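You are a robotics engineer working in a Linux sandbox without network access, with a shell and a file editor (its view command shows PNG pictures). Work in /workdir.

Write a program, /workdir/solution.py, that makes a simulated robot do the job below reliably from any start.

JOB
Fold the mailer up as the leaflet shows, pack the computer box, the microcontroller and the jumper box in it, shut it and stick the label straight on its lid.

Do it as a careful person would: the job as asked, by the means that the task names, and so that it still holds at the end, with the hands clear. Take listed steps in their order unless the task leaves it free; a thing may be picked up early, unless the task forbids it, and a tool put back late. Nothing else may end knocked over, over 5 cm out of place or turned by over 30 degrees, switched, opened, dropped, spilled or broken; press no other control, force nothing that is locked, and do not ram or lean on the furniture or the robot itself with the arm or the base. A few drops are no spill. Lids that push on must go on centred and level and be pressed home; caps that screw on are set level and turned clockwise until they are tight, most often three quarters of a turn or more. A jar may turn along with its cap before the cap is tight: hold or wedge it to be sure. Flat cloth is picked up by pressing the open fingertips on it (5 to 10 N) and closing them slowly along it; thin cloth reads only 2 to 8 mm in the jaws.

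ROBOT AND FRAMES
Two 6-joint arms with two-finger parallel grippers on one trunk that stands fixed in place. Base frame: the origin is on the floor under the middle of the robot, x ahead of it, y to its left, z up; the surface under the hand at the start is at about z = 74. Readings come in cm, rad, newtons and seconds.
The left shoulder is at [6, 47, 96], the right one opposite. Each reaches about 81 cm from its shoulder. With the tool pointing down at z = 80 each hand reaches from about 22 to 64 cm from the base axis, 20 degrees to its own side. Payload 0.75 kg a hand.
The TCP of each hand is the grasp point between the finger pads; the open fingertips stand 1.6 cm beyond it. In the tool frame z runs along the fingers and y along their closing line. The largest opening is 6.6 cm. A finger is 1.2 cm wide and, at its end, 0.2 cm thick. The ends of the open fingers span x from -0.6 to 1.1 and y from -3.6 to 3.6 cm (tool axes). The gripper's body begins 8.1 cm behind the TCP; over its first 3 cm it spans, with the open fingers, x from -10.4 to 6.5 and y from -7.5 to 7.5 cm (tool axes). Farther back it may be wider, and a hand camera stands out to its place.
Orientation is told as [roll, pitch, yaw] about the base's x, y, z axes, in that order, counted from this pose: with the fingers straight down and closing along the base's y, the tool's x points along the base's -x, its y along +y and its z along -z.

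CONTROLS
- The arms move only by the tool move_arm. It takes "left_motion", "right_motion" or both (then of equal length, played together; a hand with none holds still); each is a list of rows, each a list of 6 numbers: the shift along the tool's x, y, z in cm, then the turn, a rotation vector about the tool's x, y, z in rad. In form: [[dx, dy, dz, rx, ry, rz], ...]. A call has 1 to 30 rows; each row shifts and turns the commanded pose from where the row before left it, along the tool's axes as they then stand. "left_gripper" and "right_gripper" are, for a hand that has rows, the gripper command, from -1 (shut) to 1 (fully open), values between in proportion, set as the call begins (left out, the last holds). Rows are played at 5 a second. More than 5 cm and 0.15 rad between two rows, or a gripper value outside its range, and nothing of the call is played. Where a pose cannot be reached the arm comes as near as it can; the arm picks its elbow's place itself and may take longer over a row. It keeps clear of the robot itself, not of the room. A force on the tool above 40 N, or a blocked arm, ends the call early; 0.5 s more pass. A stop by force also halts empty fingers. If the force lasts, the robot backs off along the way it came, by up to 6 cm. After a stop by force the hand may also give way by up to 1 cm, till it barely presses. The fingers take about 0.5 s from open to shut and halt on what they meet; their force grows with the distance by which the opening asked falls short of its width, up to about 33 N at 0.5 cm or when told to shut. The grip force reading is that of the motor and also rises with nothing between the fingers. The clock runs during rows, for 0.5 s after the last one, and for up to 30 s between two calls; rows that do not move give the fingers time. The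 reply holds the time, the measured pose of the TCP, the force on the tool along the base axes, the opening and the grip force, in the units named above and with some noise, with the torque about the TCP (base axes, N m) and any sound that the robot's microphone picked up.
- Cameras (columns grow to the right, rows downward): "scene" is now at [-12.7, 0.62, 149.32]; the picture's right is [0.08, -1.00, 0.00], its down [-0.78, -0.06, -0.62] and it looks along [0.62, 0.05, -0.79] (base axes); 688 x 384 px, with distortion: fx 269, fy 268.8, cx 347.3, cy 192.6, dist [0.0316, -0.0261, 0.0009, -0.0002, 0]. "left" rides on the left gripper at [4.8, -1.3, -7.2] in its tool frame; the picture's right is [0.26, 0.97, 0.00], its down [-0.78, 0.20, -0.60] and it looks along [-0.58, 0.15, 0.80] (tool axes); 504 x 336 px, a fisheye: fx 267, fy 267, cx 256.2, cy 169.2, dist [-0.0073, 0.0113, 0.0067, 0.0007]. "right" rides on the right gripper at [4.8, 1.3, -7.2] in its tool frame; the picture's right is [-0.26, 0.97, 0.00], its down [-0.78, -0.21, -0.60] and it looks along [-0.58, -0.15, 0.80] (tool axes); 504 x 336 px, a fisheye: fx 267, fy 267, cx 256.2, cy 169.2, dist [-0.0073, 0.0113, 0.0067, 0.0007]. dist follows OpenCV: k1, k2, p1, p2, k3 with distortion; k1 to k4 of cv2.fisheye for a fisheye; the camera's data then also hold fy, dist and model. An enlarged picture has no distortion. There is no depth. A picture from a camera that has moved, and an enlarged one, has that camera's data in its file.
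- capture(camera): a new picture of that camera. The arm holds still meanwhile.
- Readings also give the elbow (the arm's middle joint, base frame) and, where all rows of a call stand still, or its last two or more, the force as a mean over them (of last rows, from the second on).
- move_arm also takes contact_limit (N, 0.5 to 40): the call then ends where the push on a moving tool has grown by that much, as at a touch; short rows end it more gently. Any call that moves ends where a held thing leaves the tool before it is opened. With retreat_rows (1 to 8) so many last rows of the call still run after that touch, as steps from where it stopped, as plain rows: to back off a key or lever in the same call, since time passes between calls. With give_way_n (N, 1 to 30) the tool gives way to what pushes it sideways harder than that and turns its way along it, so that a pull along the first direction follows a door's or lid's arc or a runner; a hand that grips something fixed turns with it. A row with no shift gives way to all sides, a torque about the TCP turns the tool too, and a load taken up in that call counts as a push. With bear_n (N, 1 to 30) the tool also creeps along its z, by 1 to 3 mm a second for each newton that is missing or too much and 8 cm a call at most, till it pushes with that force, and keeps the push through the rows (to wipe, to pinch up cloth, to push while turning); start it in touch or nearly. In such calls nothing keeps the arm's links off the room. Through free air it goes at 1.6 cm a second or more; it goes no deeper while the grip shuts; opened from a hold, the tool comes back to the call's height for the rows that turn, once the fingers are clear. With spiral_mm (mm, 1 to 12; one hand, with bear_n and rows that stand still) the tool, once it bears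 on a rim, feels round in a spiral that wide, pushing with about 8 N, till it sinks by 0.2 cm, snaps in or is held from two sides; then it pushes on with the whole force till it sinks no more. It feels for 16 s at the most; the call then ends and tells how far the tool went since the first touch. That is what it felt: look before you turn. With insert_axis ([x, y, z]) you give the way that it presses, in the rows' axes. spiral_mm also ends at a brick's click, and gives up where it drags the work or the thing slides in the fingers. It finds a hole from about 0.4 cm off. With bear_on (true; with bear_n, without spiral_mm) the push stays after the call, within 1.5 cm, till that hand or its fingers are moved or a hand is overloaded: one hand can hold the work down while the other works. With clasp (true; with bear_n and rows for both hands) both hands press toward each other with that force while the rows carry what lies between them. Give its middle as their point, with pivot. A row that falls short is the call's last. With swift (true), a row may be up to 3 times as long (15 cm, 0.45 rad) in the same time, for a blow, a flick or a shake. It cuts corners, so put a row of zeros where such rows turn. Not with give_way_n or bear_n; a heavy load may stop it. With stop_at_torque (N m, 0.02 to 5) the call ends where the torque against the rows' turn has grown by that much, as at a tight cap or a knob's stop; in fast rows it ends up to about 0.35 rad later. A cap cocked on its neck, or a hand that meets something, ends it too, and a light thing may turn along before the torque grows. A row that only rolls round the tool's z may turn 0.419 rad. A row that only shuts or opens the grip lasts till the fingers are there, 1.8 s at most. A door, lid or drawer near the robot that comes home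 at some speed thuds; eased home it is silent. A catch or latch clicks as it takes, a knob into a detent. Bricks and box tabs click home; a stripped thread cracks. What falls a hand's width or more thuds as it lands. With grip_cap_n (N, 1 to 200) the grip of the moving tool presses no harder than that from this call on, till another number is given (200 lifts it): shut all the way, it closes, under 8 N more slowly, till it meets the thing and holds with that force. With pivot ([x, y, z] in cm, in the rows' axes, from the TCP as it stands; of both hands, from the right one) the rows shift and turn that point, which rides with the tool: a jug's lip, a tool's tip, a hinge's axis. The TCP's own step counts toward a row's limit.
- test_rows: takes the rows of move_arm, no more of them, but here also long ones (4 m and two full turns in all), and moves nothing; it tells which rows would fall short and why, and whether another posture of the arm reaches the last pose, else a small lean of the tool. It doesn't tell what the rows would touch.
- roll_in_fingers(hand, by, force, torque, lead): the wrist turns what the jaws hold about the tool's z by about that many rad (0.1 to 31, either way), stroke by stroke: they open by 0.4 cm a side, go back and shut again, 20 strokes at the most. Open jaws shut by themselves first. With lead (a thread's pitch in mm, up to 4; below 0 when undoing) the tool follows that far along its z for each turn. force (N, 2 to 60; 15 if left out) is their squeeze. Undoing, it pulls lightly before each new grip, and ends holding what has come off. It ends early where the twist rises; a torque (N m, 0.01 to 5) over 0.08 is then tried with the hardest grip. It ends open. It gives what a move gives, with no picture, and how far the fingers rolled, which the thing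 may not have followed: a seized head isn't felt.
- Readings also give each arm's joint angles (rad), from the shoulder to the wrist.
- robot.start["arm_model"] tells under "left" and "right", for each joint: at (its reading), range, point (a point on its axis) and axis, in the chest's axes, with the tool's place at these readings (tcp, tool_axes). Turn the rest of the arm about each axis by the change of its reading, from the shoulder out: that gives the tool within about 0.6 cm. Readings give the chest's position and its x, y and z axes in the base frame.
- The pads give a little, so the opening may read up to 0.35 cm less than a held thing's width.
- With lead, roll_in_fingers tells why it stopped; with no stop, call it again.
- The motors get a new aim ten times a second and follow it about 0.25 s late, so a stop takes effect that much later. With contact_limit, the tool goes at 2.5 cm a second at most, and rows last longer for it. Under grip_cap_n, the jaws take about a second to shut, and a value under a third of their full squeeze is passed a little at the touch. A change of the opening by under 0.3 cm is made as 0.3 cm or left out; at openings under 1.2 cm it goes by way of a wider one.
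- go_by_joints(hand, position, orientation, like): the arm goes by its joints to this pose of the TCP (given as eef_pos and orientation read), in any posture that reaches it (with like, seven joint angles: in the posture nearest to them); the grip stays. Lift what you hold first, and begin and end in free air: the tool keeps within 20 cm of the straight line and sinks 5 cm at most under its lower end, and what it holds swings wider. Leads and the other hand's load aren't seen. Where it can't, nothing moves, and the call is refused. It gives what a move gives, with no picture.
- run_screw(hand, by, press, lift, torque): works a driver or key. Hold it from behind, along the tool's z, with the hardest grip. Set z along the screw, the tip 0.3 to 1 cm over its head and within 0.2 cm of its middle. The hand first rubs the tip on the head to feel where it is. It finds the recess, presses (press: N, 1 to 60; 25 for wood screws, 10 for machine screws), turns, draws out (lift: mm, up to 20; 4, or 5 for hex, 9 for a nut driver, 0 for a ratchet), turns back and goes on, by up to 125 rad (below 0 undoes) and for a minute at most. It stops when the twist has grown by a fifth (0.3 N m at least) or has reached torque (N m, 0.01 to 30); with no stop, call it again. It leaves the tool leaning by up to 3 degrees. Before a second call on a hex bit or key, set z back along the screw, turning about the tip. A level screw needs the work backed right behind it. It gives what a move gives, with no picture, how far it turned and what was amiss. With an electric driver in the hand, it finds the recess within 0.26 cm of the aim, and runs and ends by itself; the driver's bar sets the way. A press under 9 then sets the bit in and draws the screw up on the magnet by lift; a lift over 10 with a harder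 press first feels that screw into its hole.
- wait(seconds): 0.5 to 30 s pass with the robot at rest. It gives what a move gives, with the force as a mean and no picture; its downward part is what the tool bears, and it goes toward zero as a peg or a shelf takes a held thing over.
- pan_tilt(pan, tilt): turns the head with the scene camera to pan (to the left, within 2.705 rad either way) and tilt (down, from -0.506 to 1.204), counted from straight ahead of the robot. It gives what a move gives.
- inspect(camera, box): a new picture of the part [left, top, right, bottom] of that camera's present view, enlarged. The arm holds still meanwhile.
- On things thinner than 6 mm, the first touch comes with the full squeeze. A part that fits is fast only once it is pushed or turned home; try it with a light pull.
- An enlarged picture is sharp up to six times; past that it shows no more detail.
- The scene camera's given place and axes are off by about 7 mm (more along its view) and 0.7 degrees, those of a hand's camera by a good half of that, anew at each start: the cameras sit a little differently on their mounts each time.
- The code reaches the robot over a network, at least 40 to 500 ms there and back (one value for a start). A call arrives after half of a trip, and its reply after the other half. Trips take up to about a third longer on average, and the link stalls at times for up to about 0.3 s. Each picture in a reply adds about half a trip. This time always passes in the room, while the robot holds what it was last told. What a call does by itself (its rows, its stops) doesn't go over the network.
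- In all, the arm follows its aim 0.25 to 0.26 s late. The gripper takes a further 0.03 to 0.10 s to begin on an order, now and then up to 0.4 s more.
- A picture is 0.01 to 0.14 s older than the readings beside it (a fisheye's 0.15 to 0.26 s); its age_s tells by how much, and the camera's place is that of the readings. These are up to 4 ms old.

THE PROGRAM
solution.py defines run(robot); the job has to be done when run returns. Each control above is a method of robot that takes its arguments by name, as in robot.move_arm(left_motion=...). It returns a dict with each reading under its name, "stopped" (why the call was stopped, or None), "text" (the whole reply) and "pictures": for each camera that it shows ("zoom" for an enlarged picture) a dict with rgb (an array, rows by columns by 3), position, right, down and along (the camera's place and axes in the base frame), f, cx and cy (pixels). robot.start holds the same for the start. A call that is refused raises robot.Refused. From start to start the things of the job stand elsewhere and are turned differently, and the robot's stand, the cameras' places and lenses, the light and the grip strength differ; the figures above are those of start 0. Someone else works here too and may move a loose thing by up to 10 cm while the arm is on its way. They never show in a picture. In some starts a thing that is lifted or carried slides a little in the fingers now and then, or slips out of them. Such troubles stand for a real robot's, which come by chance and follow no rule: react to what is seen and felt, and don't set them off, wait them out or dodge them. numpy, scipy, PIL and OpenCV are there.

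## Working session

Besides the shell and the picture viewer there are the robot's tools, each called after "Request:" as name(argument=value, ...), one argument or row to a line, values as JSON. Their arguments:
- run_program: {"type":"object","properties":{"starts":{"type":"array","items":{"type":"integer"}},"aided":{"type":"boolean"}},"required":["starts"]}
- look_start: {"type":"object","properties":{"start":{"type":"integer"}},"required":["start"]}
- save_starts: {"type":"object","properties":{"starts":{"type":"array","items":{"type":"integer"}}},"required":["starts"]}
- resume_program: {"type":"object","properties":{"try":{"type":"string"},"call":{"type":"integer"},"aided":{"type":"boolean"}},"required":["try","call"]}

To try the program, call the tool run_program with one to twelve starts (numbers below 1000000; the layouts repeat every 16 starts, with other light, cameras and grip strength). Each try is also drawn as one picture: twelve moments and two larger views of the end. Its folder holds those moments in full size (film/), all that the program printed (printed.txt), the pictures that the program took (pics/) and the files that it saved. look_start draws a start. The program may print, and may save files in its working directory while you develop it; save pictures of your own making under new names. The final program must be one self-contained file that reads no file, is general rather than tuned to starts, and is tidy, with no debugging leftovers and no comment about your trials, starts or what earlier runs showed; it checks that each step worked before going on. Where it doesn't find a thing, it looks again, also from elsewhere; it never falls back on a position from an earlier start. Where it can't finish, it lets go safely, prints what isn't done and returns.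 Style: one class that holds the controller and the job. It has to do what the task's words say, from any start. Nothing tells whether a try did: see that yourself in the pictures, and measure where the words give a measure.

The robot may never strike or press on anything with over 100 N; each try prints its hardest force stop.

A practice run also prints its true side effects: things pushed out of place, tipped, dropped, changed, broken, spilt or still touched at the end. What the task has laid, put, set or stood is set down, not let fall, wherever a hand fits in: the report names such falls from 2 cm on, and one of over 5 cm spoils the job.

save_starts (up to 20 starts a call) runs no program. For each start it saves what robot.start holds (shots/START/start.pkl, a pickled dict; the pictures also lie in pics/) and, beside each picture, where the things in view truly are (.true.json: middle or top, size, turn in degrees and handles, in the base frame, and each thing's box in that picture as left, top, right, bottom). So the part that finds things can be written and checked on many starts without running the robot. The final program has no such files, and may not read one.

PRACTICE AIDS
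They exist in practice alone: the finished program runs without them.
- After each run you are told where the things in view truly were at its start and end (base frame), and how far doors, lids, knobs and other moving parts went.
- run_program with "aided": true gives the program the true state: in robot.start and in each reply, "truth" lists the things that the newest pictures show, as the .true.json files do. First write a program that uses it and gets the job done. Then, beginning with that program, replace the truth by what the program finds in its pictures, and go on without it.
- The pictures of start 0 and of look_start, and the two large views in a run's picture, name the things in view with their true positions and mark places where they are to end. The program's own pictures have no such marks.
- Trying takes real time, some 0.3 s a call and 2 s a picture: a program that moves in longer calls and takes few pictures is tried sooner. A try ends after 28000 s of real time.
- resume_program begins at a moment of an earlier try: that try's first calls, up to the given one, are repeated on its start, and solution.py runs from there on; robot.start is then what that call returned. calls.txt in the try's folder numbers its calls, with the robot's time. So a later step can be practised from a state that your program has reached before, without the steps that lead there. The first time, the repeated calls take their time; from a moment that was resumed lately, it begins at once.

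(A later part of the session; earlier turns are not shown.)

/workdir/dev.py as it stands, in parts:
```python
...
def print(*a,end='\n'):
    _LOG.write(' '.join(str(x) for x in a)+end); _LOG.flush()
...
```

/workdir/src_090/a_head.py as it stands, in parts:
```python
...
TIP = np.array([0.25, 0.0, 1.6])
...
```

```bash
cd /workdir && cat runs/090_start106/printed.txt; python3 - <<'E'
for run in ('090_start106','089_start65','090_start102'):
    c=[l.split() for l in open(f'runs/{run}/calls.txt')]
    t=[float(x[1]) for x in c]
    for i,x in enumerate(c):
        if x[3]=='wait' and 5<t[i]-t[i-1]<6.6:
            j=i
            while c[j+1][3]=='move_arm': j+=1
            print(run,'wait at',x[0],'moves after',j-i,[round(t[k]-t[k-1],1) for k in range(i+1,i+12)])
E
cat > solution.py <<'E'
import numpy as np, cv2
def tell(o,tag):
    print('==',tag)
    for h in ('left','right'):
        print(' ',h,o.get(h+'_eef_pos'),o.get(h+'_orientation'),'F',o.get(h+'_contact_force'),'w',o.get(h+'_grip_width'),o.get(h+'_grip_force'),o.get(h+'_joint angles'))
def truth(o):
    t=o['truth']; t=t['things'] if isinstance(t,dict) else t
    m=[a for a in t if a['name']=='mailer']
    print('  ',m and (m[0]['centre'],m[0]['yaw'],m[0].get('tilt')),{a['name'][7:]:round(a['now']) for a in t if 'now' in a and a['name'].startswith('mailer')})
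    return m[0] if m else None
def run(robot):
    tell(robot.start,'start')
    o=robot.capture(camera='scene'); m=truth(o)
    p=o['pictures']['scene']; X=np.array(m['centre'])+[0,0,0]; X[2]=78
    d=X-np.array(p['position']); u=p['cx']+p['f']*(d@p['right'])/(d@p['along']); v=p['cy']+p['f']*(d@p['down'])/(d@p['along'])
    robot.inspect(camera='scene',box=[int(u-62),int(v-35),int(u+62),int(v+35)])
    robot.capture(camera='left'); robot.capture(camera='right')
E
```

```text
setback: the tabs of a side did not stay in their slots
The job is done.
090_start106 wait at 224 moves after 49 [1.7, 2.2, 1.3, 1.4, 1.4, 1.3, 2.3, 1.3, 2.1, 0.9, 2.2]
090_start106 wait at 337 moves after 75 [2.0, 2.0, 1.3, 1.3, 1.3, 1.3, 2.3, 1.4, 2.1, 0.9, 1.9]
090_start106 wait at 429 moves after 34 [1.5, 1.9, 1.8, 1.3, 1.5, 1.5, 2.5, 1.3, 1.1, 0.9, 1.9]
089_start65 wait at 238 moves after 69 [1.8, 2.5, 2.4, 2.3, 1.9, 1.1, 1.5, 2.8, 1.6, 2.3, 1.2]
089_start65 wait at 338 moves after 18 [2.3, 2.3, 2.3, 2.4, 1.5, 1.7, 2.5, 1.7, 2.3, 1.9, 1.5]
089_start65 wait at 436 moves after 30 [1.7, 2.3, 2.1, 1.7, 1.5, 1.7, 2.9, 1.7, 1.5, 1.1, 2.2]
090_start102 wait at 252 moves after 35 [2.0, 1.9, 1.1, 1.2, 1.3, 1.3, 2.2, 1.2, 1.2, 0.9, 1.8]
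090_start102 wait at 343 moves after 72 [1.8, 1.8, 1.2, 1.2, 1.7, 1.1, 2.2, 1.2, 1.0, 0.8, 1.8]
090_start102 wait at 452 moves after 50 [1.2, 1.8, 1.2, 1.5, 1.2, 1.2, 3.1, 1.3, 2.0, 1.4, 1.2]
090_start102 wait at 530 moves after 46 [1.5, 1.9, 1.5, 1.1, 1.2, 1.3, 3.2, 1.2, 2.0, 1.3, 1.2]
090_start102 wait at 598 moves after 54 [1.7, 1.0, 1.8, 1.1, 1.3, 1.1, 1.2, 2.8, 1.2, 2.0, 1.3]
```

Request:
resume_program(
  try="090_start102",
  call=351,
  aided=true,
)

```text
start 102: the program ran to its end; ended at 684 s after 4 calls; force stops 0; side effects: parcel is still touched; parcel right side is still touched; parcel right inner is still touched; picture: runs/091_start102/film.png
truly, at the start (base frame, cm): mailer middle [35.8, 6.2, 74.1], turned -102.0 degrees; computer box middle [48.6, 22.7, 74.8], turned -92.0 degrees; mailer inside top [36.2, 6.1, 74.3], turned -102.0 degrees; microcontroller middle [36.8, -19.7, 74.8], turned 127.0 degrees; jumper box middle [58.8, 24.8, 74.8], turned -96.0 degrees; label middle [48.1, -22.2, 81.6], turned -84.0 degrees; mailer right wall top middle [32.5, -8.9, 74.1], turned to 0.0 degrees (shut 90.0, open 0.0); mailer right inner wall middle [31.8, -12.3, 74.1], turned to 0.0 degrees (shut 90.0, open 0.0); mailer right outer wall middle [33.3, -5.5, 74.1], turned to -0.0 degrees (shut 90.0, open 0.0); mailer right back ear middle [41.9, -6.4, 74.1], turned to 0.0 degrees (shut 90.0, open 0.0); mailer right front ear middle [25.0, -2.7, 74.1], turned to -0.0 degrees (shut 90.0, open 0.0); mailer back wall middle [44.4, 4.3, 74.1], turned to -0.0 degrees (shut 90.0, open 0.0); mailer right lid wing middle [50.8, -7.3, 74.1], turned to 0.0 degrees (shut 90.0, open 0.0); mailer front wall middle [27.2, 8.1,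 74.1], turned to 0.0 degrees (shut 90.0, open 0.0); mailer left outer wall middle [38.3, 17.9, 74.1], turned to -0.0 degrees (shut 90.0, open 0.0); mailer left wall top middle [39.1, 21.3, 74.1], turned to 0.0 degrees (shut 90.0, open 0.0)
truly, at the end (base frame, cm): mailer middle [34.2, 4.0, 74.1], turned -95.0 degrees; computer box middle [52.8, 22.9, 74.8], turned -91.0 degrees; mailer inside top [34.6, 4.0, 74.3], turned -95.0 degrees; jumper box middle [60.7, 25.2, 74.8], turned -97.0 degrees; label middle [48.1, -22.2, 81.6], turned -84.0 degrees; mailer right front ear middle [30.3, -4.2, 77.1], turned to 89.5 degrees (shut 90.0, open 0.0); mailer right inner wall middle [33.6, -3.2, 77.5], turned to 66.8 degrees (shut 90.0, open 0.0); mailer right outer wall middle [33.4, -4.8, 77.3], turned to 89.1 degrees (shut 90.0, open 0.0); mailer right wall top middle [33.4, -4.5, 80.4], turned to 95.2 degrees (shut 90.0, open 0.0); mailer left inner wall middle [34.9, 12.1, 77.4], turned to 92.5 degrees (shut 90.0, open 0.0); mailer left outer wall middle [34.9, 12.8, 77.3], turned to 89.6 degrees (shut 90.0, open 0.0); mailer left wall top middle [34.9, 12.5, 80.5], turned to 86.8 degrees (shut 90.0, open 0.0); mailer left back ear middle [38.1, 12.2, 77.2], turned to 89.5 degrees (shut 90.0, open 0.0); mailer front wall middle [28.6, 4.5, 77.3], turned to 90.7 degrees (shut 90.0, open 0.0); mailer back wall middle [39.9, 3.5, 77.3], turned to 88.7 degrees (shut 90.0, open 0.0); mailer right lid wing middle [39.3, -6.5, 86.0], turned to -0.6 degrees (shut 90.0, open 0.0)
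truly, parts that move: mailer right wall top turns from 90 (shut) to 0 (open) degrees: 0 at the start, -0.8 to 99 on the way, 95.2 at the end; mailer right inner wall turns from 90 (shut) to 0 (open) degrees: 0 at the start, 0 to 66.8 on the way, 66.8 at the end; mailer right outer wall turns from 90 (shut) to 0 (open) degrees: -0 at the start, -0.1 to 90.4 on the way, 89.1 at the end; mailer right back ear turns from 90 (shut) to 0 (open) degrees: 0 at the start, -19.6 to 146.5 on the way, 89.4 at the end; mailer right front ear turns from 90 (shut) to 0 (open) degrees: -0 at the start, -23.6 to 160.5 on the way, 89.5 at the end; mailer back wall turns from 90 (shut) to 0 (open) degrees: -0 at the start, -0.1 to 108.7 on the way, 88.7 at the end; mailer right lid wing turns from 90 (shut) to 0 (open) degrees: 0 at the start, -7.1 to 0.1 on the way, -0.6 at the end; mailer front wall turns from 90 (shut) to 0 (open) degrees: 0 at the start, 0 to 111.2 on the way, 90.7 at the end
== start
  left [33.05, 10.1, 75.78] [-0.004, -0.07, 1.349] F [-1.9, 2.5, 23.9] w 0.0 14.1 [0.962, 0.696, 0.0, 1.581, -0.068, 0.908, 2.354]
  right [33.0, -2.17, 77.67] [0.07, -0.443, -0.052] F [0.5, -0.6, 4.5] w 2.32 18.6 [1.175, 0.723, 0.0, 1.531, 2.553, -0.752, -1.524]
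   ([34.2, 4.0, 74.1], -95.0, 0) {'right front ear': 90, 'right inner wall': 67, 'right outer wall': 89, 'right wall top': 95, 'left front ear': 90, 'left inner wall': 92, 'left outer wall': 90, 'right back ear': 89, 'left wall top': 87, 'left back ear': 90}
```

```bash
cd /workdir; d=$(ls -dt runs/* | head -1); echo $d; cat $d/printed.txt; ls $d/pics
```

```text
runs/091_start102
== start
  left [33.05, 10.1, 75.78] [-0.004, -0.07, 1.349] F [-1.9, 2.5, 23.9] w 0.0 14.1 [0.962, 0.696, 0.0, 1.581, -0.068, 0.908, 2.354]
  right [33.0, -2.17, 77.67] [0.07, -0.443, -0.052] F [0.5, -0.6, 4.5] w 2.32 18.6 [1.175, 0.723, 0.0, 1.531, 2.553, -0.752, -1.524]
   ([34.2, 4.0, 74.1], -95.0, 0) {'right front ear': 90, 'right inner wall': 67, 'right outer wall': 89, 'right wall top': 95, 'left front ear': 90, 'left inner wall': 92, 'left outer wall': 90, 'right back ear': 89, 'left wall top': 87, 'left back ear': 90}
401_scene.json
401_scene.png
402_zoom.json
402_zoom.png
403_left.json
403_left.png
404_right.json
404_right.png
```

View /workdir/runs/091_start102/pics/402_zoom.png

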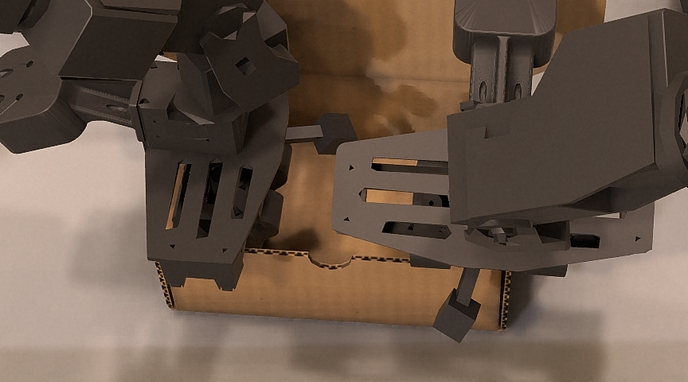

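View /workdir/runs/091_start102/pics/404_right.png

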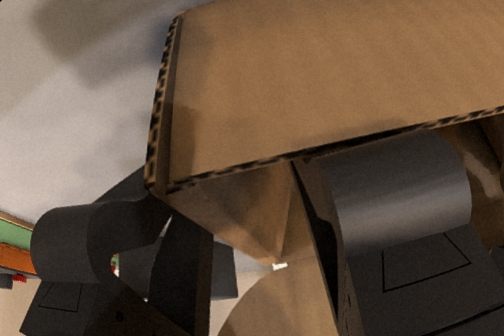

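View /workdir/runs/091_start102/pics/403_left.png

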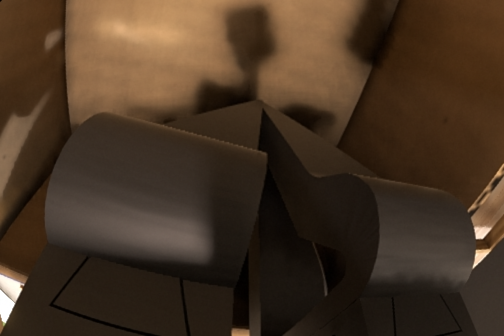

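```bash
cd /workdir && cat > raw_head.py <<'E'
import numpy as np, cv2
from scipy.spatial.transform import Rotation as Ro
DOWN=np.diag([-1.,1,-1]); TIP=np.array([0.35,0,1.5])
class X:
    def __init__(s,robot,hand='right'):
        s.r=robot; s.o=dict(robot.start); s.hand=hand; s.h=1 if hand=='left' else -1
        s.R=Ro.from_euler('xyz',s.o[hand+'_orientation']).as_matrix()@DOWN; s.M=Ro.from_euler('z',-5,degrees=True).as_matrix()
    def w(s): return s.o[s.hand+'_grip_width']
    def mv(s,shift=(0,0,0),tilt=0,rows=3,rest=0,w=None,cap=None,tag='',see=True):
        out=[]
        for i in range(rows):
            D=Ro.from_rotvec(s.M[:,0]*np.radians(-s.h*tilt/rows)).as_matrix(); R2=D@s.R
            d=s.M@np.array(shift,float)/rows+s.R@TIP-R2@TIP
            out.append([*map(float,s.R.T@d),*map(float,Ro.from_matrix(s.R.T@R2).as_rotvec())]); s.R=R2
        k={s.hand+'_motion':out+[[0.]*6]*rest}
        if w is not None: k[s.hand+'_gripper']=w/3.3-1
        if cap: k['grip_cap_n']=cap
        o=s.r.move_arm(**k); s.o.update(o)
        t=''
        if see:
            t=s.r.capture(camera='scene')['truth']; t=t['things'] if isinstance(t,dict) else t
            a={a['name']:a for a in t}; m=a.get('mailer')
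            t=[a.get(f'mailer {s.hand} '+n,{}).get('now') for n in('outer wall','wall top','inner wall')],m and (m['centre'],m['yaw'],m['tilt'])
        print(tag,'w',s.w(),s.o[s.hand+'_grip_force'],s.o[s.hand+'_eef_pos'],s.o[s.hand+'_orientation'][0],'F',s.o[s.hand+'_contact_force'],t,o['stopped'] or '',[l for l in o['text'].split('\n') if l.startswith('heard')] or '')
E
cat raw_head.py > solution.py; cat >> solution.py <<'E'
def run(robot):
    x=X(robot)
    for i in range(3):
        x.mv(w=x.w()+0.7,cap=200,rows=3,tag='open',see=False)
        x.mv(w=0,cap=12,rows=5,tag='soft',see=False)
        x.mv(w=0,cap=200,rows=3,tag='hard')
    for i in range(3):
        x.mv(tilt=5,rows=3,rest=2,tag='rock')
    x.mv(tilt=-15,rows=6,rest=2,tag='back')
E
```

```text
(no output)
```

Request:
resume_program(
  try="090_start102",
  call=351,
  aided=true,
)

```text
start 102: the program ran to its end; ended at 705 s after 20 calls; force stops 0; side effects: parcel is still touched; parcel right side is still touched; parcel right inner is still touched; parcel front is still touched; picture: runs/092_start102/film.png
truly, at the start (base frame, cm): mailer middle [35.8, 6.2, 74.1], turned -102.0 degrees; computer box middle [48.6, 22.7, 74.8], turned -92.0 degrees; mailer inside top [36.2, 6.1, 74.3], turned -102.0 degrees; microcontroller middle [36.8, -19.7, 74.8], turned 127.0 degrees; jumper box middle [58.8, 24.8, 74.8], turned -96.0 degrees; label middle [48.1, -22.2, 81.6], turned -84.0 degrees; mailer right wall top middle [32.5, -8.9, 74.1], turned to 0.0 degrees (shut 90.0, open 0.0); mailer right inner wall middle [31.8, -12.3, 74.1], turned to 0.0 degrees (shut 90.0, open 0.0); mailer right outer wall middle [33.3, -5.5, 74.1], turned to -0.0 degrees (shut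 90.0, open 0.0); mailer right back ear middle [41.9, -6.4, 74.1], turned to 0.0 degrees (shut 90.0, open 0.0); mailer right front ear middle [25.0, -2.7, 74.1], turned to -0.0 degrees (shut 90.0, open 0.0); mailer back wall middle [44.4, 4.3, 74.1], turned to -0.0 degrees (shut 90.0, open 0.0); mailer right lid wing middle [50.8, -7.3, 74.1], turned to 0.0 degrees (shut 90.0, open 0.0); mailer front wall middle [27.2, 8.1, 74.1], turned to 0.0 degrees (shut 90.0, open 0.0); mailer left outer wall middle [38.3, 17.9, 74.1], turned to -0.0 degrees (shut 90.0, open 0.0); mailer left wall top middle [39.1, 21.3, 74.1], turned to 0.0 degrees (shut 90.0, open 0.0)
truly, at the end (base frame, cm): mailer middle [34.2, 4.0, 74.1], turned -95.0 degrees; computer box middle [52.8, 22.9, 74.8], turned -91.0 degrees; mailer inside top [34.6, 4.0, 74.3], turned -95.0 degrees; jumper box middle [60.7, 25.2, 74.8], turned -97.0 degrees; label middle [48.1, -22.2, 81.6], turned -84.0 degrees; mailer right front ear middle [30.4, -4.2, 77.2], turned to 89.6 degrees (shut 90.0, open 0.0); mailer right inner wall middle [33.5, -4.1, 77.6], turned to 109.7 degrees (shut 90.0, open 0.0); mailer right outer wall middle [33.5, -4.8, 77.3], turned to 90.0 degrees (shut 90.0, open 0.0); mailer right wall top middle [33.5, -4.4, 80.6], turned to 70.3 degrees (shut 90.0, open 0.0); mailer left inner wall middle [34.9, 12.1, 77.4], turned to 92.5 degrees (shut 90.0, open 0.0); mailer left outer wall middle [35.0, 12.8, 77.3], turned to 89.6 degrees (shut 90.0, open 0.0); mailer left wall top middle [34.9, 12.5, 80.5], turned to 86.8 degrees (shut 90.0, open 0.0); mailer left back ear middle [38.1, 12.2, 77.2], turned to 89.5 degrees (shut 90.0, open 0.0); mailer front wall middle [28.6, 4.5, 77.3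], turned to 90.2 degrees (shut 90.0, open 0.0); mailer back wall middle [39.9, 3.5, 77.3], turned to 88.7 degrees (shut 90.0, open 0.0); mailer right lid wing middle [39.3, -6.5, 86.0], turned to -0.6 degrees (shut 90.0, open 0.0)
truly, parts that move: mailer right wall top turns from 90 (shut) to 0 (open) degrees: 0 at the start, 0 to 96.7 on the way, 70.3 at the end; mailer right inner wall turns from 90 (shut) to 0 (open) degrees: 0 at the start, 0 to 109.7 on the way, 109.7 at the end; mailer right outer wall turns from 90 (shut) to 0 (open) degrees: -0 at the start, -0 to 90 on the way, 90 at the end; mailer right back ear turns from 90 (shut) to 0 (open) degrees: 0 at the start, 0 to 0 on the way, 0 at the end; mailer right front ear turns from 90 (shut) to 0 (open) degrees: -0 at the start, -0 to 89.6 on the way, 89.6 at the end; mailer back wall turns from 90 (shut) to 0 (open) degrees: -0 at the start, -0 to 88.7 on the way, 88.7 at the end; mailer right lid wing turns from 90 (shut) to 0 (open) degrees: 0 at the start, -0.6 to 0 on the way, -0.6 at the end; mailer front wall turns from 90 (shut) to 0 (open) degrees: 0 at the start, 0 to 90.7 on the way, 90.2 at the end
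open w 3.06 0.0 [33.0, -2.17, 77.66] 0.07 F [-0.7, 1.6, 2.2]   
soft w 2.39 10.4 [33.01, -2.16, 77.66] 0.07 F [-0.9, 0.0, 4.0]   
hard w 2.3 18.3 [33.02, -2.2, 77.66] 0.068 F [-0.1, -1.9, 5.4] ([89.1, 93.4, 69.3], ([34.2, 4.0, 74.1], -95.0, 0))  
open w 2.99 0.3 [33.02, -2.21, 77.65] 0.068 F [-0.8, -1.5, 2.2]   
soft w 2.28 11.7 [33.02, -2.22, 77.65] 0.068 F [-1.2, -2.0, 3.4]   
hard w 2.21 18.3 [33.03, -2.24, 77.69] 0.067 F [-1.2, -2.7, 4.2] ([89.0, 90.5, 73.3], ([34.2, 4.0, 74.1], -95.0, 0))  
open w 2.92 0.3 [33.03, -2.2, 77.68] 0.066 F [0.7, 0.6, 2.9]   
soft w 2.23 11.1 [33.04, -2.24, 77.68] 0.066 F [0.1, -0.7, 4.0]   
hard w 2.14 17.9 [33.04, -2.25, 77.68] 0.065 F [-1.0, -1.3, 4.9] ([89.6, 86.8, 77.7], ([34.2, 4.0, 74.1], -95.0, 0))  
rock w 1.63 13.7 [32.9, -2.6, 77.71] 0.141 F [-4.3, -3.7, 12.0] ([89.6, 75.8, 94.5], ([34.2, 4.0, 74.1], -95.0, 0))  
rock w 1.61 12.9 [32.74, -2.77, 77.65] 0.23 F [-4.7, -6.5, 14.0] ([89.4, 75.1, 96.0], ([34.2, 4.0, 74.1], -95.0, 0))  
rock w 1.7 15.3 [32.55, -2.93, 77.52] 0.326 F [-8.3, -8.2, 15.2] ([89.3, 74.8, 96.7], ([34.2, 4.0, 74.1], -95.0, 0))  
back w 0.87 9.2 [33.16, -2.84, 77.58] 0.051 F [-3.2, -10.3, 5.9] ([90.0, 70.3, 109.7], ([34.2, 4.0, 74.1], -95.0, 0))
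```

```bash
cd /workdir && cat raw_head.py > solution.py; cat >> solution.py <<'E'
def run(robot):
    x=X(robot)
    for i in range(2):
        x.mv(tilt=7,rows=3,rest=1,tag='rock')
        x.mv(tilt=-7,rows=3,rest=2,tag='back')
        if x.w()<1.15: break
    for i in range(3):
        x.mv(shift=(0,0,-1.0),rows=3,rest=1,tag='press')
        x.mv(shift=(0,0,-0.6),rows=3,rest=2,tag='press')
        x.mv(shift=(0,0,1.6),rows=3,rest=1,tag='up')
        x.mv(w=x.w()+0.7,cap=200,rows=3,tag='open',see=False)
        x.mv(w=0,cap=12,rows=5,tag='soft',see=False)
        x.mv(w=0,cap=200,rows=3,tag='hard')
E
```

```text
(no output)
```

Request:
resume_program(
  try="090_start102",
  call=351,
  aided=true,
)

```text
start 102: the program ran to its end; ended at 718 s after 38 calls; force stops 1, the hardest at 40 N; side effects: parcel is still touched; parcel right side is still touched; parcel right inner is still touched; picture: runs/093_start102/film.png
truly, at the start (base frame, cm): mailer middle [35.8, 6.2, 74.1], turned -102.0 degrees; computer box middle [48.6, 22.7, 74.8], turned -92.0 degrees; mailer inside top [36.2, 6.1, 74.3], turned -102.0 degrees; microcontroller middle [36.8, -19.7, 74.8], turned 127.0 degrees; jumper box middle [58.8, 24.8, 74.8], turned -96.0 degrees; label middle [48.1, -22.2, 81.6], turned -84.0 degrees; mailer right wall top middle [32.5, -8.9, 74.1], turned to 0.0 degrees (shut 90.0, open 0.0); mailer right inner wall middle [31.8, -12.3, 74.1], turned to 0.0 degrees (shut 90.0, open 0.0); mailer right outer wall middle [33.3, -5.5, 74.1], turned to -0.0 degrees (shut 90.0, open 0.0); mailer right back ear middle [41.9, -6.4, 74.1], turned to 0.0 degrees (shut 90.0, open 0.0); mailer right front ear middle [25.0, -2.7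, 74.1], turned to -0.0 degrees (shut 90.0, open 0.0); mailer back wall middle [44.4, 4.3, 74.1], turned to -0.0 degrees (shut 90.0, open 0.0); mailer right lid wing middle [50.8, -7.3, 74.1], turned to 0.0 degrees (shut 90.0, open 0.0); mailer front wall middle [27.2, 8.1, 74.1], turned to 0.0 degrees (shut 90.0, open 0.0); mailer left outer wall middle [38.3, 17.9, 74.1], turned to -0.0 degrees (shut 90.0, open 0.0); mailer left wall top middle [39.1, 21.3, 74.1], turned to 0.0 degrees (shut 90.0, open 0.0)
truly, at the end (base frame, cm): mailer middle [34.1, 3.8, 74.2], turned -95.0 degrees; computer box middle [52.8, 22.9, 74.8], turned -91.0 degrees; mailer inside top [34.5, 3.8, 74.3], turned -95.0 degrees; microcontroller middle [40.3, -25.9, 74.8], turned 127.0 degrees; jumper box middle [60.7, 25.2, 74.8], turned -97.0 degrees; label middle [48.1, -22.2, 81.6], turned -84.0 degrees; mailer right inner wall middle [33.4, -4.3, 77.5], turned to 101.0 degrees (shut 90.0, open 0.0); mailer right outer wall middle [33.3, -5.0, 77.4], turned to 89.7 degrees (shut 90.0, open 0.0); mailer right front ear middle [30.2, -4.4, 77.2], turned to 89.5 degrees (shut 90.0, open 0.0); mailer right wall top middle [33.3, -4.6, 80.6], turned to 79.3 degrees (shut 90.0, open 0.0); mailer left inner wall middle [34.8, 12.0, 77.4], turned to 92.5 degrees (shut 90.0, open 0.0); mailer left outer wall middle [34.9, 12.7, 77.3], turned to 89.6 degrees (shut 90.0, open 0.0); mailer left wall top middle [34.8, 12.3, 80.5], turned to 86.8 degrees (shut 90.0, open 0.0); mailer left back ear middle [38.0, 12.0, 77.2], turned to 89.5 degrees (shut 90.0, open 0.0); mailer front wall middle [28.5, 4.3, 77.3], turned to 90.2 degrees (shut 90.0, open 0.0); mailer back wall middle [39.8, 3.3,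 77.3], turned to 88.7 degrees (shut 90.0, open 0.0)
truly, parts that move: mailer right wall top turns from 90 (shut) to 0 (open) degrees: 0 at the start, 0 to 95.4 on the way, 79.3 at the end; mailer right inner wall turns from 90 (shut) to 0 (open) degrees: 0 at the start, 0 to 109.5 on the way, 101 at the end; mailer right outer wall turns from 90 (shut) to 0 (open) degrees: -0 at the start, -0 to 90 on the way, 89.7 at the end; mailer right back ear turns from 90 (shut) to 0 (open) degrees: 0 at the start, 0 to 0 on the way, 0 at the end; mailer right front ear turns from 90 (shut) to 0 (open) degrees: -0 at the start, -0 to 89.5 on the way, 89.5 at the end; mailer back wall turns from 90 (shut) to 0 (open) degrees: -0 at the start, -0 to 88.7 on the way, 88.7 at the end; mailer right lid wing turns from 90 (shut) to 0 (open) degrees: 0 at the start, -0.6 to 0 on the way, -0.6 at the end; mailer front wall turns from 90 (shut) to 0 (open) degrees: 0 at the start, 0 to 90.7 on the way, 90.2 at the end
rock w 1.66 18.5 [32.82, -2.64, 77.77] 0.185 F [-6.5, -8.0, 11.6] ([89.1, 77.4, 92.5], ([34.2, 4.0, 74.1], -95.0, 0))  
back w 1.61 17.5 [33.05, -2.49, 77.68] 0.064 F [-3.0, -6.9, 4.2] ([89.9, 74.3, 96.5], ([34.2, 4.0, 74.1], -95.0, 0))  
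rock w 1.33 12.0 [32.85, -2.76, 77.68] 0.171 F [-4.6, -4.3, 12.8] ([89.9, 70.4, 104.0], ([34.2, 4.0, 74.1], -95.0, 0))  
back w 0.85 15.8 [33.05, -2.83, 77.61] 0.057 F [-4.3, -11.4, 7.3] ([90.0, 70.8, 109.3], ([34.2, 4.0, 74.1], -95.0, 0))  
press w 0.85 15.8 [33.08, -2.79, 77.61] 0.058 F [-9.9, -21.3, 24.1] ([90.0, 70.7, 109.4], ([34.2, 4.0, 74.1], -95.0, 0))  
press w 0.85 16.4 [33.1, -2.77, 77.61] 0.058 F [-1.0, -2.7, 3.6] ([90.0, 70.7, 109.4], ([34.2, 4.1, 74.2], -95.0, 0)) stopped in row 4 (right hand): the force on the tool passed its limit at 40 N (the readings are from after the stop); the commanded pose is now the measured one 
up w 0.85 16.0 [32.89, -2.96, 77.92] 0.038 F [1.6, 4.4, -6.1] ([90.0, 70.6, 109.5], ([34.1, 3.8, 74.3], -95.0, 1))  
open w 1.54 0.0 [33.02, -2.87, 78.42] 0.045 F [1.9, 4.8, -3.1]   
soft w 0.87 13.2 [33.02, -2.83, 78.43] 0.049 F [2.2, 5.0, 0.2]   
hard w 0.87 12.5 [33.02, -2.84, 78.44] 0.049 F [2.4, 5.0, 0.2] ([89.8, 77.2, 103.1], ([34.1, 4.0, 74.2], -95.0, 0))  
press w 0.87 13.7 [33.1, -2.6, 78.49] 0.066 F [0.1, 1.5, 1.4] ([89.8, 76.1, 104.1], ([34.3, 4.3, 74.2], -95.0, 0))  
press w 0.87 13.4 [33.19, -2.53, 78.46] 0.075 F [-2.4, -1.9, 7.4] ([89.8, 76.1, 104.1], ([34.3, 4.4, 74.2], -95.0, 0))  
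up w 0.87 13.5 [33.04, -2.86, 78.46] 0.052 F [0.3, 3.5, -0.1] ([89.8, 77.2, 103.0], ([34.1, 4.0, 74.2], -95.0, 0))  
open w 1.56 0.1 [33.04, -2.95, 78.48] 0.047 F [2.5, 2.7, -2.7]   
soft w 0.87 13.5 [33.03, -2.93, 78.5] 0.049 F [2.2, 4.8, 0.5]   
hard w 0.87 13.3 [33.03, -2.94, 78.51] 0.049 F [1.9, 4.3, 0.0] ([89.7, 78.4, 101.9], ([34.1, 3.9, 74.2], -95.0, 0))  
press w 0.87 12.6 [33.03, -2.78, 78.53] 0.059 F [-1.4, -4.0, -0.2] ([89.8, 77.8, 102.5], ([34.1, 4.1, 74.2], -95.0, 0))  
press w 0.87 13.4 [33.08, -2.67, 78.51] 0.063 F [-3.3, -6.0, 8.0] ([89.8, 77.8, 102.5], ([34.2, 4.2, 74.1], -95.0, 0))  
up w 0.87 13.4 [32.98, -2.92, 78.49] 0.049 F [1.6, 2.6, 0.5] ([89.7, 78.7, 101.6], ([34.0, 4.0, 74.2], -95.0, 0))  
open w 1.56 0.1 [32.98, -2.91, 78.51] 0.049 F [2.0, 3.2, -2.5]   
soft w 0.87 13.1 [33.0, -3.03, 78.54] 0.044 F [0.9, 1.4, -0.5]   
hard w 0.87 12.6 [33.01, -3.02, 78.56] 0.044 F [1.0, 0.9, -0.2] ([89.7, 79.4, 100.9], ([34.1, 3.8, 74.2], -95.0, 0))
```

```bash
cd /workdir && cat raw_head.py > solution.py; cat >> solution.py <<'E'
def run(robot):
    x=X(robot)
    for i in range(3):
        x.mv(tilt=10,rows=3,rest=1,tag='rock')
        x.mv(tilt=-10,rows=3,rest=2,tag='back')
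        if x.w()<1.15: break
    for i in range(3):
        x.mv(shift=(0,0,-0.4),tilt=-7,rows=3,rest=1,tag='neg')
        x.mv(shift=(0,0,0.4),tilt=7,rows=3,rest=1,tag='back',w=x.w()+0.7)
        x.mv(w=0,cap=12,rows=5,tag='soft',see=False)
        x.mv(w=0,cap=200,rows=3,tag='hard')
E
```

```text
(no output)
```

Request:
resume_program(
  try="090_start102",
  call=351,
  aided=true,
)

```text
start 102: the program ran to its end; ended at 710 s after 29 calls; force stops 0; side effects: parcel is still touched; parcel right side is still touched; parcel right inner is still touched; parcel front is still touched; picture: runs/094_start102/film.png
truly, at the start (base frame, cm): mailer middle [35.8, 6.2, 74.1], turned -102.0 degrees; computer box middle [48.6, 22.7, 74.8], turned -92.0 degrees; mailer inside top [36.2, 6.1, 74.3], turned -102.0 degrees; microcontroller middle [36.8, -19.7, 74.8], turned 127.0 degrees; jumper box middle [58.8, 24.8, 74.8], turned -96.0 degrees; label middle [48.1, -22.2, 81.6], turned -84.0 degrees; mailer right wall top middle [32.5, -8.9, 74.1], turned to 0.0 degrees (shut 90.0, open 0.0); mailer right inner wall middle [31.8, -12.3, 74.1], turned to 0.0 degrees (shut 90.0, open 0.0); mailer right outer wall middle [33.3, -5.5, 74.1], turned to -0.0 degrees (shut 90.0, open 0.0); mailer right back ear middle [41.9, -6.4, 74.1], turned to 0.0 degrees (shut 90.0, open 0.0); mailer right front ear middle [25.0, -2.7, 74.1], turned to -0.0 degrees (shut 90.0, open 0.0); mailer back wall middle [44.4, 4.3, 74.1], turned to -0.0 degrees (shut 90.0, open 0.0); mailer right lid wing middle [50.8, -7.3, 74.1], turned to 0.0 degrees (shut 90.0, open 0.0); mailer front wall middle [27.2, 8.1, 74.1], turned to 0.0 degrees (shut 90.0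, open 0.0); mailer left outer wall middle [38.3, 17.9, 74.1], turned to -0.0 degrees (shut 90.0, open 0.0); mailer left wall top middle [39.1, 21.3, 74.1], turned to 0.0 degrees (shut 90.0, open 0.0)
truly, at the end (base frame, cm): mailer middle [34.1, 4.0, 74.1], turned -95.0 degrees; computer box middle [52.8, 22.9, 74.8], turned -91.0 degrees; mailer inside top [34.5, 3.9, 74.3], turned -95.0 degrees; jumper box middle [60.7, 25.2, 74.8], turned -97.0 degrees; label middle [48.1, -22.2, 81.6], turned -84.0 degrees; mailer right outer wall middle [33.3, -4.8, 77.3], turned to 89.7 degrees (shut 90.0, open 0.0); mailer right inner wall middle [33.4, -4.2, 77.5], turned to 99.8 degrees (shut 90.0, open 0.0); mailer right front ear middle [30.1, -4.2, 77.3], turned to 89.5 degrees (shut 90.0, open 0.0); mailer left inner wall middle [34.9, 12.1, 77.4], turned to 92.5 degrees (shut 90.0, open 0.0); mailer right wall top middle [33.3, -4.5, 80.5], turned to 80.5 degrees (shut 90.0, open 0.0); mailer left outer wall middle [35.0, 12.8, 77.3], turned to 89.6 degrees (shut 90.0, open 0.0); mailer left wall top middle [34.9, 12.5, 80.5], turned to 86.9 degrees (shut 90.0, open 0.0); mailer left back ear middle [38.1, 12.2, 77.2], turned to 89.5 degrees (shut 90.0, open 0.0); mailer front wall middle [28.4, 4.5, 77.3], turned to 87.3 degrees (shut 90.0, open 0.0); mailer back wall middle [39.8, 3.5, 77.3], turned to 89.3 degrees (shut 90.0, open 0.0); mailer right lid wing middle [39.0, -6.5, 86.0], turned to -0.6 degrees (shut 90.0, open 0.0)
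truly, parts that move: mailer right wall top turns from 90 (shut) to 0 (open) degrees: 0 at the start, 0 to 95.4 on the way, 80.5 at the end; mailer right inner wall turns from 90 (shut) to 0 (open) degrees: 0 at the start, 0 to 110.2 on the way, 99.8 at the end; mailer right outer wall turns from 90 (shut) to 0 (open) degrees: -0 at the start, -0 to 90.4 on the way, 89.7 at the end; mailer right back ear turns from 90 (shut) to 0 (open) degrees: 0 at the start, 0 to 0 on the way, 0 at the end; mailer right front ear turns from 90 (shut) to 0 (open) degrees: -0 at the start, -0 to 89.5 on the way, 89.5 at the end; mailer back wall turns from 90 (shut) to 0 (open) degrees: -0 at the start, -0 to 89.3 on the way, 89.3 at the end; mailer right lid wing turns from 90 (shut) to 0 (open) degrees: 0 at the start, -0.6 to 0 on the way, -0.6 at the end; mailer front wall turns from 90 (shut) to 0 (open) degrees: 0 at the start, 0 to 90.7 on the way, 87.3 at the end
rock w 1.7 19.0 [32.69, -2.7, 77.74] 0.234 F [-8.3, -7.7, 13.4] ([89.1, 78.6, 90.7], ([34.2, 4.0, 74.1], -95.0, 0))  
back w 1.66 17.8 [33.02, -2.45, 77.67] 0.063 F [-3.2, -7.4, 4.3] ([90.0, 75.0, 95.1], ([34.2, 4.0, 74.1], -95.0, 0))  
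rock w 1.4 12.7 [32.69, -2.85, 77.64] 0.236 F [-4.8, -6.1, 13.8] ([89.6, 71.1, 103.2], ([34.2, 4.0, 74.1], -95.0, 0))  
back w 0.85 20.2 [33.05, -2.81, 77.58] 0.056 F [-4.0, -10.5, 6.4] ([90.3, 70.7, 109.3], ([34.2, 4.0, 74.1], -95.0, 0))  
neg w 0.9 20.1 [33.4, -2.68, 77.64] -0.058 F [-4.9, -17.1, 12.5] ([90.3, 69.8, 110.2], ([34.3, 4.1, 74.2], -94.0, 1))  
back w 1.22 10.9 [33.57, -2.64, 77.21] 0.051 F [3.8, 2.6, 4.7] ([90.3, 68.7, 107.8], ([34.3, 4.1, 74.1], -94.0, 0))  
soft w 0.99 11.3 [33.55, -2.75, 77.16] 0.052 F [2.4, 1.3, 3.5]   
hard w 0.85 19.7 [33.54, -2.83, 77.18] 0.049 F [1.9, 0.3, 1.2] ([90.0, 70.8, 109.3], ([34.3, 4.1, 74.1], -94.0, 0))  
neg w 0.92 19.9 [33.66, -2.73, 77.09] -0.066 F [-0.6, -6.5, 0.9] ([90.3, 74.6, 105.6], ([34.3, 4.1, 74.1], -94.0, 0))  
back w 1.68 1.1 [33.4, -2.66, 76.7] 0.047 F [5.3, 7.1, -2.5] ([89.7, 77.4, 101.8], ([34.3, 4.1, 74.1], -94.0, 0))  
soft w 0.87 11.8 [33.38, -2.85, 76.71] 0.043 F [4.4, 5.0, 0.2]   
hard w 0.87 11.8 [33.38, -2.85, 76.71] 0.043 F [4.0, 4.9, 0.2] ([89.7, 79.4, 100.9], ([34.3, 4.1, 74.1], -95.0, 0))  
neg w 0.92 19.2 [33.39, -2.75, 76.81] -0.077 F [-0.9, -6.1, -0.9] ([90.4, 79.6, 100.8], ([34.2, 4.0, 74.2], -95.0, 1))  ['heard: click, click']
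back w 1.68 0.9 [33.47, -2.73, 76.57] 0.049 F [6.7, 7.7, -3.6] ([89.6, 79.9, 99.4], ([34.1, 4.0, 74.1], -95.0, 0))  
soft w 0.87 12.9 [33.44, -2.92, 76.59] 0.049 F [4.9, 6.4, -0.2]   
hard w 0.87 12.5 [33.44, -2.93, 76.59] 0.049 F [4.4, 5.1, 0.8] ([89.7, 80.5, 99.8], ([34.1, 4.0, 74.1], -95.0, 0))
```

```bash
cd /workdir && ls -d src_* ; diff <(sed -n '/def seat_side/,/^$/p;/def roll_side/,/def seat_side/p;/def lock_side/,/def pack/p' runs/088_start62/solution.py) <(sed -n '/def seat_side/,/^$/p;/def roll_side/,/def seat_side/p;/def lock_side/,/def pack/p' solution_090.py); cat src/b_room.py
```

```text
src_077
src_078
src_079
src_080
src_081
src_087
src_088
src_089
src_090
23c23,24
<         self.move({h: [at(48, 6, 22, force=1), at(62, 7, 23, force=1.5), at(76, 8, 24, force=2), at(90, 10, 26, force=3)]}, speed=5, rest=1)
---
>         self.move({h: [at(48, 6, 22, force=1), at(62, 7, 23, force=1.5), at(76, 8, 24, force=2), at(90, 10, 26, force=3)]},
>                   speed=5, rest=1)
53c54
<             return self.way((-1, 8.1 * h, z), lean(-90 * h, 0, -90 * h) @ about('y', -25), -force * UP, vec(0.35, 0, 1.6))
---
>             return self.way((-1, 8.2 * h, z), lean(-90 * h, 0, -90 * h) @ about('y', -25), -force * UP, vec(0.35, 0, 1.6))
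56c57
<         self.settle(slack=9)
---
>         self.settle(slack=3)

    # ---- keeping clear ----

    @staticmethod
    def hand_points(width, load=None):
        """Points that fill the hand and what it carries, in its own frame."""
        parts = [np.mgrid[tuple(slice(a, b, (int((b - a) / 2) + 2) * 1j) for a, b in zip(*part))].reshape(3, -1).T
                 for part in HAND_PARTS]
        for z in np.linspace(1.6, -7.7, 9):
            t = min(1, (1.6 - z) / 6.9)
            parts.append([(x, side * (width / 2 + y), z) for x in (-0.15 - 2.65 * t, 0.4, 0.9 + 1.9 * t)
                          for y in (0.45 * t, 0.25 + 2.75 * t) for side in (1, -1)])
        return np.concatenate(parts if load is None else parts + [load])

    def solids(self, h, mailer=True):
        """What a hand has to keep clear of, as blocks: their middles, axes and half sizes."""
        def block(low, high, origin=0, axes=np.eye(3)):
            return origin + axes @ np.add(low, high) / 2, axes, np.subtract(high, low) / 2

        blocks = [block(*DECK), block((19, -99, 60), (99, 99, TABLE))]
        for name, (x, y, z, yaw) in self.things.items():
            size, pad = vec(*SIZES[name]), 0.7 * (name == 'label')
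            blocks.append(block(size * [-0.5, -0.5, 0] - pad, size * [0.5, 0.5, 1] + pad, vec(x, y, z), about('z', yaw)))
        blocks += [block((28, -150, TABLE), (60, self.strip[0] - inset, TABLE + height)) for inset, height in MAT_LOAD]
        blocks.append(block((25, self.strip[1], TABLE), (53, 150, TABLE + 2)))
        if mailer:
            for panel, (_, _, _, corners) in PANELS.items():
                origin, *units = self.to_world(folded(panel, np.r_[[[0, 0, 0]], np.eye(3)], self.angles))
                blocks.append(block((*np.min(corners, 0), 0), (*np.max(corners, 0), CARD), origin, (units - origin).T))
            p, R, places, _ = self.forward(-h, self.goal[-h][0])
            reach = self.width(-h) / 2
            fingers = [((-2.8, -reach - 3, -7.7), (2.8, reach + 3, -3)), ((-1.6, -reach - 1.6, -3), (1.6, reach + 1.6, 1.6))]
            blocks += [block(*part, p, R) for part in HAND_PARTS + fingers]
            blocks += [block([-3] * 3, [3] * 3, point) for point in np.linspace(places[2], places[4], 6)]
        return [np.array(column) for column in zip(*blocks)]

    def gaps(self, h, q, points, solids):
        """The distance of the hand and forearm from each block."""
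        p, R, places, _ = self.forward(h, q)
        middles, axes, halves = solids
        world = np.r_[points @ R.T + p, np.linspace(places[2], places[4], 8)]
        out = np.abs((world - middles[:, None]) @ axes) - halves[:, None]
        distance = np.linalg.norm(np.maximum(out, 0), axis=2) + np.minimum(out.max(2), 0)
        distance[:, -8:] -= 3.5
        return distance.min(1)

    def clearance(self, h, ways, width=0, mailer=False, load=None):
        """How far the hand keeps from everything but the table at these waypoints; -inf if one is out of reach.

        Where the mailer and the other hand count too, the fingertips are left out."""
        postures = [self.posture(h, p, R) for p, R, _, _ in ways]
        if any(q is None or abs(q[4]) < 0.15 for q in postures) or np.abs(np.diff(postures, axis=0)).max() > 2:
            return -np.inf
        solids, points = self.solids(h, mailer), self.hand_points(width, load)
        gaps = np.min([self.gaps(h, q, points[points[:, 2] < -1.5] if mailer else points, solids) for q in postures], axis=0)
        deck = [column[:1] for column in solids]
        gaps[0] = min(gaps[0], *(self.gaps(h, q - self.offset[h], points, deck)[0] for q in postures)) - 0.7
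        return np.delete(gaps, 1).min()

    def choose(self, h, options, width=0, margin=2.0, mailer=False):
        """Of several lists of waypoints, the index of the first that is in reach and clear, else of the clearest."""
        scores = []
        for ways in options:
            scores.append(self.clearance(h, ways, width, mailer))
            if scores[-1] >= margin:
                break
        if max(scores) == -np.inf:
            raise Setback(f'the {NAME[h]} hand cannot reach {options[0][0][0].round(1)}')
        return int(np.argmax(scores))

    def route(self, h, target, points, loaded):
        """Joint angles to pass on a clear way to the target; the card gets more room from a load or a wrist that flips."""
        solids, start = self.solids(h), self.goal[h][0]
        ends = [(self.forward(h, q)[0], self.gaps(h, q, points, solids)) for q in (start, target)]
        wary = (loaded or start[4] * target[4] < 0) * np.isclose(solids[2][:, 2], CARD / 2)

        def spare(q):
            p = self.forward(h, q)[0]
            needed = np.min([gaps + 0.2 * wary * np.linalg.norm(p - end) for end, gaps in ends] + [2.7 + 2.3 * wary], axis=0)
            return (self.gaps(h, q, points, solids) - needed).min() + 0.3

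        def slack(a, b):
            return min(map(spare, np.linspace(a, b, 3 + int(np.abs(b - a).max() / 0.07))))

        def detours(q):
            p, R, _, _ = self.forward(h, q)
            shifts = [vec(0, 0, 6), -7 * R[:, 2], vec(0, 7 * h, 7), vec(0, 0, 13), vec(0, 13 * h, 5), vec(-3, 14 * h, 14)]
            if wary.any():
                shifts += [vec(0, 21 * h, 5), vec(5, 10 * h, 3), vec(-7, 18 * h, 5)]
            found = [self.inverse(h, p + shift, R, q) for shift in shifts]
            return [(q, 9)] + [(a, slack(q, a)) for a in found if a is not None]

        best = slack(start, target), [target]
        if best[0] < 0:
            pairs = itertools.product(enumerate(detours(start)), enumerate(detours(target)))
            for (_, (a, leaving)), (_, (b, arriving)) in sorted(pairs, key=lambda pair: pair[0][0] + pair[1][0])[1:]:
                if best[0] < min(leaving, arriving, 0):
                    stops = [q for q in (a, b) if q is not start and q is not target]
                    best = max(best, (min(leaving, arriving, slack(a, b)), stops + [target]), key=lambda found: found[0])
        return best[1]

    def get_free(self, h, next_stop):
        """Help a hand on whose rows ended early: past the wrist's straight position, or up from what it met."""
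        q = self.joints(h)
        if not self.reading['stopped'] and abs(q[4]) < 0.3:
            self.jump(h, q + (next_stop - q) * 0.35 / max(0.35, abs(next_stop[4] - q[4])))
        else:
            higher = self.inverse(h, self.pose(h)[0] + 3 * UP, self.pose(h)[1], q)
            self.jump(h, q if higher is None else higher)

    def travel(self, h, way, grip=None, bend=1, load=None):
        """Take a hand through free air to a waypoint, round whatever stands between. Returns whether a load got there."""
        target = self.posture(h, *way[:2], bend)
        if target is None:
            raise Setback(f'the {NAME[h]} hand cannot reach {way[0].round(1)}')
        points, loaded = self.hand_points(max(self.width(h), grip or 0), load), load is not None
        for _ in range(3):
            if self.swing({h: self.route(h, target, points, loaded)}, rest=1, pace=0.7 if loaded else 1,
                          grip=None if grip is None else {h: grip}, carrying=loaded):
                break
            if self.reading['stopped'] and loaded:
                return False
            self.get_free(h, self.route(h, target, points, loaded)[0])
        (p, R), (p2, R2, _, _) = self.pose(h), self.forward(h, target)
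        miss = np.linalg.norm(p - p2) + 5 * np.linalg.norm(rotvec(R.T @ R2))
        if miss > 3 and not loaded:
            raise Setback(f'the {NAME[h]} hand did not get to {way[0].round(1)}')
        if 0.45 < miss <= 3:
            self.anchor(h)
            self.swing({h: [target]}, rest=1)
        return miss <= 3

    def park(self, h, out=30):
        """Take a hand out of the scene camera's view of the mailer."""
        p = vec(32, self.place[1] / 2 + out * h, TABLE + 19)
        off = self.pose(h)[0] - p
        if np.hypot(off[0], off[2]) > 3 or off[1] * h < -3:
            self.travel(h, (p, lean(-90 * h, 10, -90 * h)))

    def pin(self, h, options, width=0, force=15, height=CARD, entry=(0, 0, 3.5), margin=2.0):
        """Hold the mailer down with the fingertips; options are pairs of a point and tool axes."""
        strokes = [[self.way((*point, height + up), R) for up in (-2.5, 5)] for point, R in options]
        point, R = options[self.choose(h, strokes, width, margin)]
        spot = vec(*point, height + 0.5 * abs(R[2, 0]) + 0.25 * abs(R[2, 1]))
        for _ in range(3):
            self.travel(h, self.way(spot + entry, R), width)
            self.move({h: [self.way(spot + up * UP, R) for up in (entry[2] / 2, 1)]}, speed=9)
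            self.move({h: self.way(spot, R, -4 * UP)}, speed=4, rest=1)
            touch = self.tip(h)[2]
            self.lean_on({h: -force * UP})
            if touch - self.tip(h)[2] > 0.3:
                self.lean_on({h: -force * UP})
            if not self.reading['stopped'] and self.tip(h)[2] - spot[2] < 1:
                return
            force *= 0.85
            self.unpin(h, entry)
        raise Setback('the mailer could not be held down')

    def unpin(self, h, away=(0, 0, 3.5)):
        """Take the weight off, lift the hand and go on till it has made this shift in the mailer's frame."""
        self.lean_on({h: 0 * UP})
        tip, R = self.tip(h), about('z', -self.place[2]) @ self.pose(h)[1]
        self.move({h: [self.way(tip + shift, R) for shift in (away[2] / 2 * UP, away)]}, speed=15)
```

```bash
cd /workdir && python3 - <<'E'
import glob,re
for f in sorted(glob.glob('runs/079_*/log.txt')):
    cur=[]
    for l in open(f):
        m=re.match(r'\s+w\[\d+\] roll_side:(\d+) (\w) .* w([\d.]+) \| (\S+) (\S+) (\S+)',l)
        if m and m[1] in('1268','1273'):
            w=float(m[3])
            if m[1]=='1268': cur.append(f'P{m[5]}')
            elif w>1.85: cur.append(f's{w-0.7:.1f}/{m[5]}')
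        if 'click' in l and 'roll_side' in l: cur.append('C')
        if re.match(r'\s+\[\d+-\d+\] roll_side',l): print(f[5:16],l.split()[2],' '.join(cur)); cur=[]
E
python3 - <<'E'
import glob
import collections
cnt=[]
for f in sorted(glob.glob('/workdir/runs/08[0189]_*/log.txt')):
    for l in open(f):
        s=l.split()
        if len(s)>2 and s[1]=='roll_side' and s[0].startswith('['):
            a,b=map(int,s[0][1:-1].split('-')); cnt.append(b-a)
print(sorted(collections.Counter(cnt).items()))
E
```

```text
079_start0/ 1 C P80
079_start0/ -1 s2.1/87 P72 P77 C P82
079_start1/ 1 s2.2/88 s1.9/84 C P80
079_start1/ -1 P71 P70 C P81
079_start11 1 C P81
079_start11 -1 P76 C P81
079_start12 1 C P81
079_start12 -1 P72 C P80
079_start15 1 s1.3/69 C P80
079_start15 -1 s2.0/81 P76 C P81
079_start2/ 1 s1.8/69 C P81
079_start2/ -1 s2.1/90 P71 P78 C P80
079_start4/ 1 s2.3/92 s2.1/82 s1.9/80 s1.5/76
079_start4/ 1 C P81
079_start4/ -1 s2.3/94 s2.2/90 s2.1/85 s1.8/81
079_start4/ -1 P71 C P82
079_start5/ 1 C P81
079_start5/ -1 P80 C
079_start6/ 1 s2.2/94 s2.2/90 C P81
079_start6/ -1 s2.2/94 s2.1/88 s1.9/84 P71
079_start7/ 1 s2.1/86 C P81
079_start7/ -1 s2.2/93 s2.0/84 s1.6/79 P71
079_start8/ 1 s2.3/94 s2.0/87 s1.7/80 C P81
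079_start8/ -1 s2.4/98 s2.3/94 s2.2/91 s2.2/88
079_start8/ -1 s4.5/44 s4.6/38 s4.3/47 s4.5/40
079_start9/ 1 P75 C P81
079_start9/ -1 s2.2/86 P71 C P80
[(19, 9), (20, 2), (23, 9), (24, 1), (25, 8), (26, 1), (27, 7), (28, 1), (29, 7), (30, 1), (31, 5), (33, 5), (34, 1), (35, 7), (36, 4), (37, 6), (39, 6), (41, 3), (43, 2), (45, 3), (47, 1), (49, 2), (51, 1), (52, 1), (54, 1), (73, 1), (77, 1)]
```

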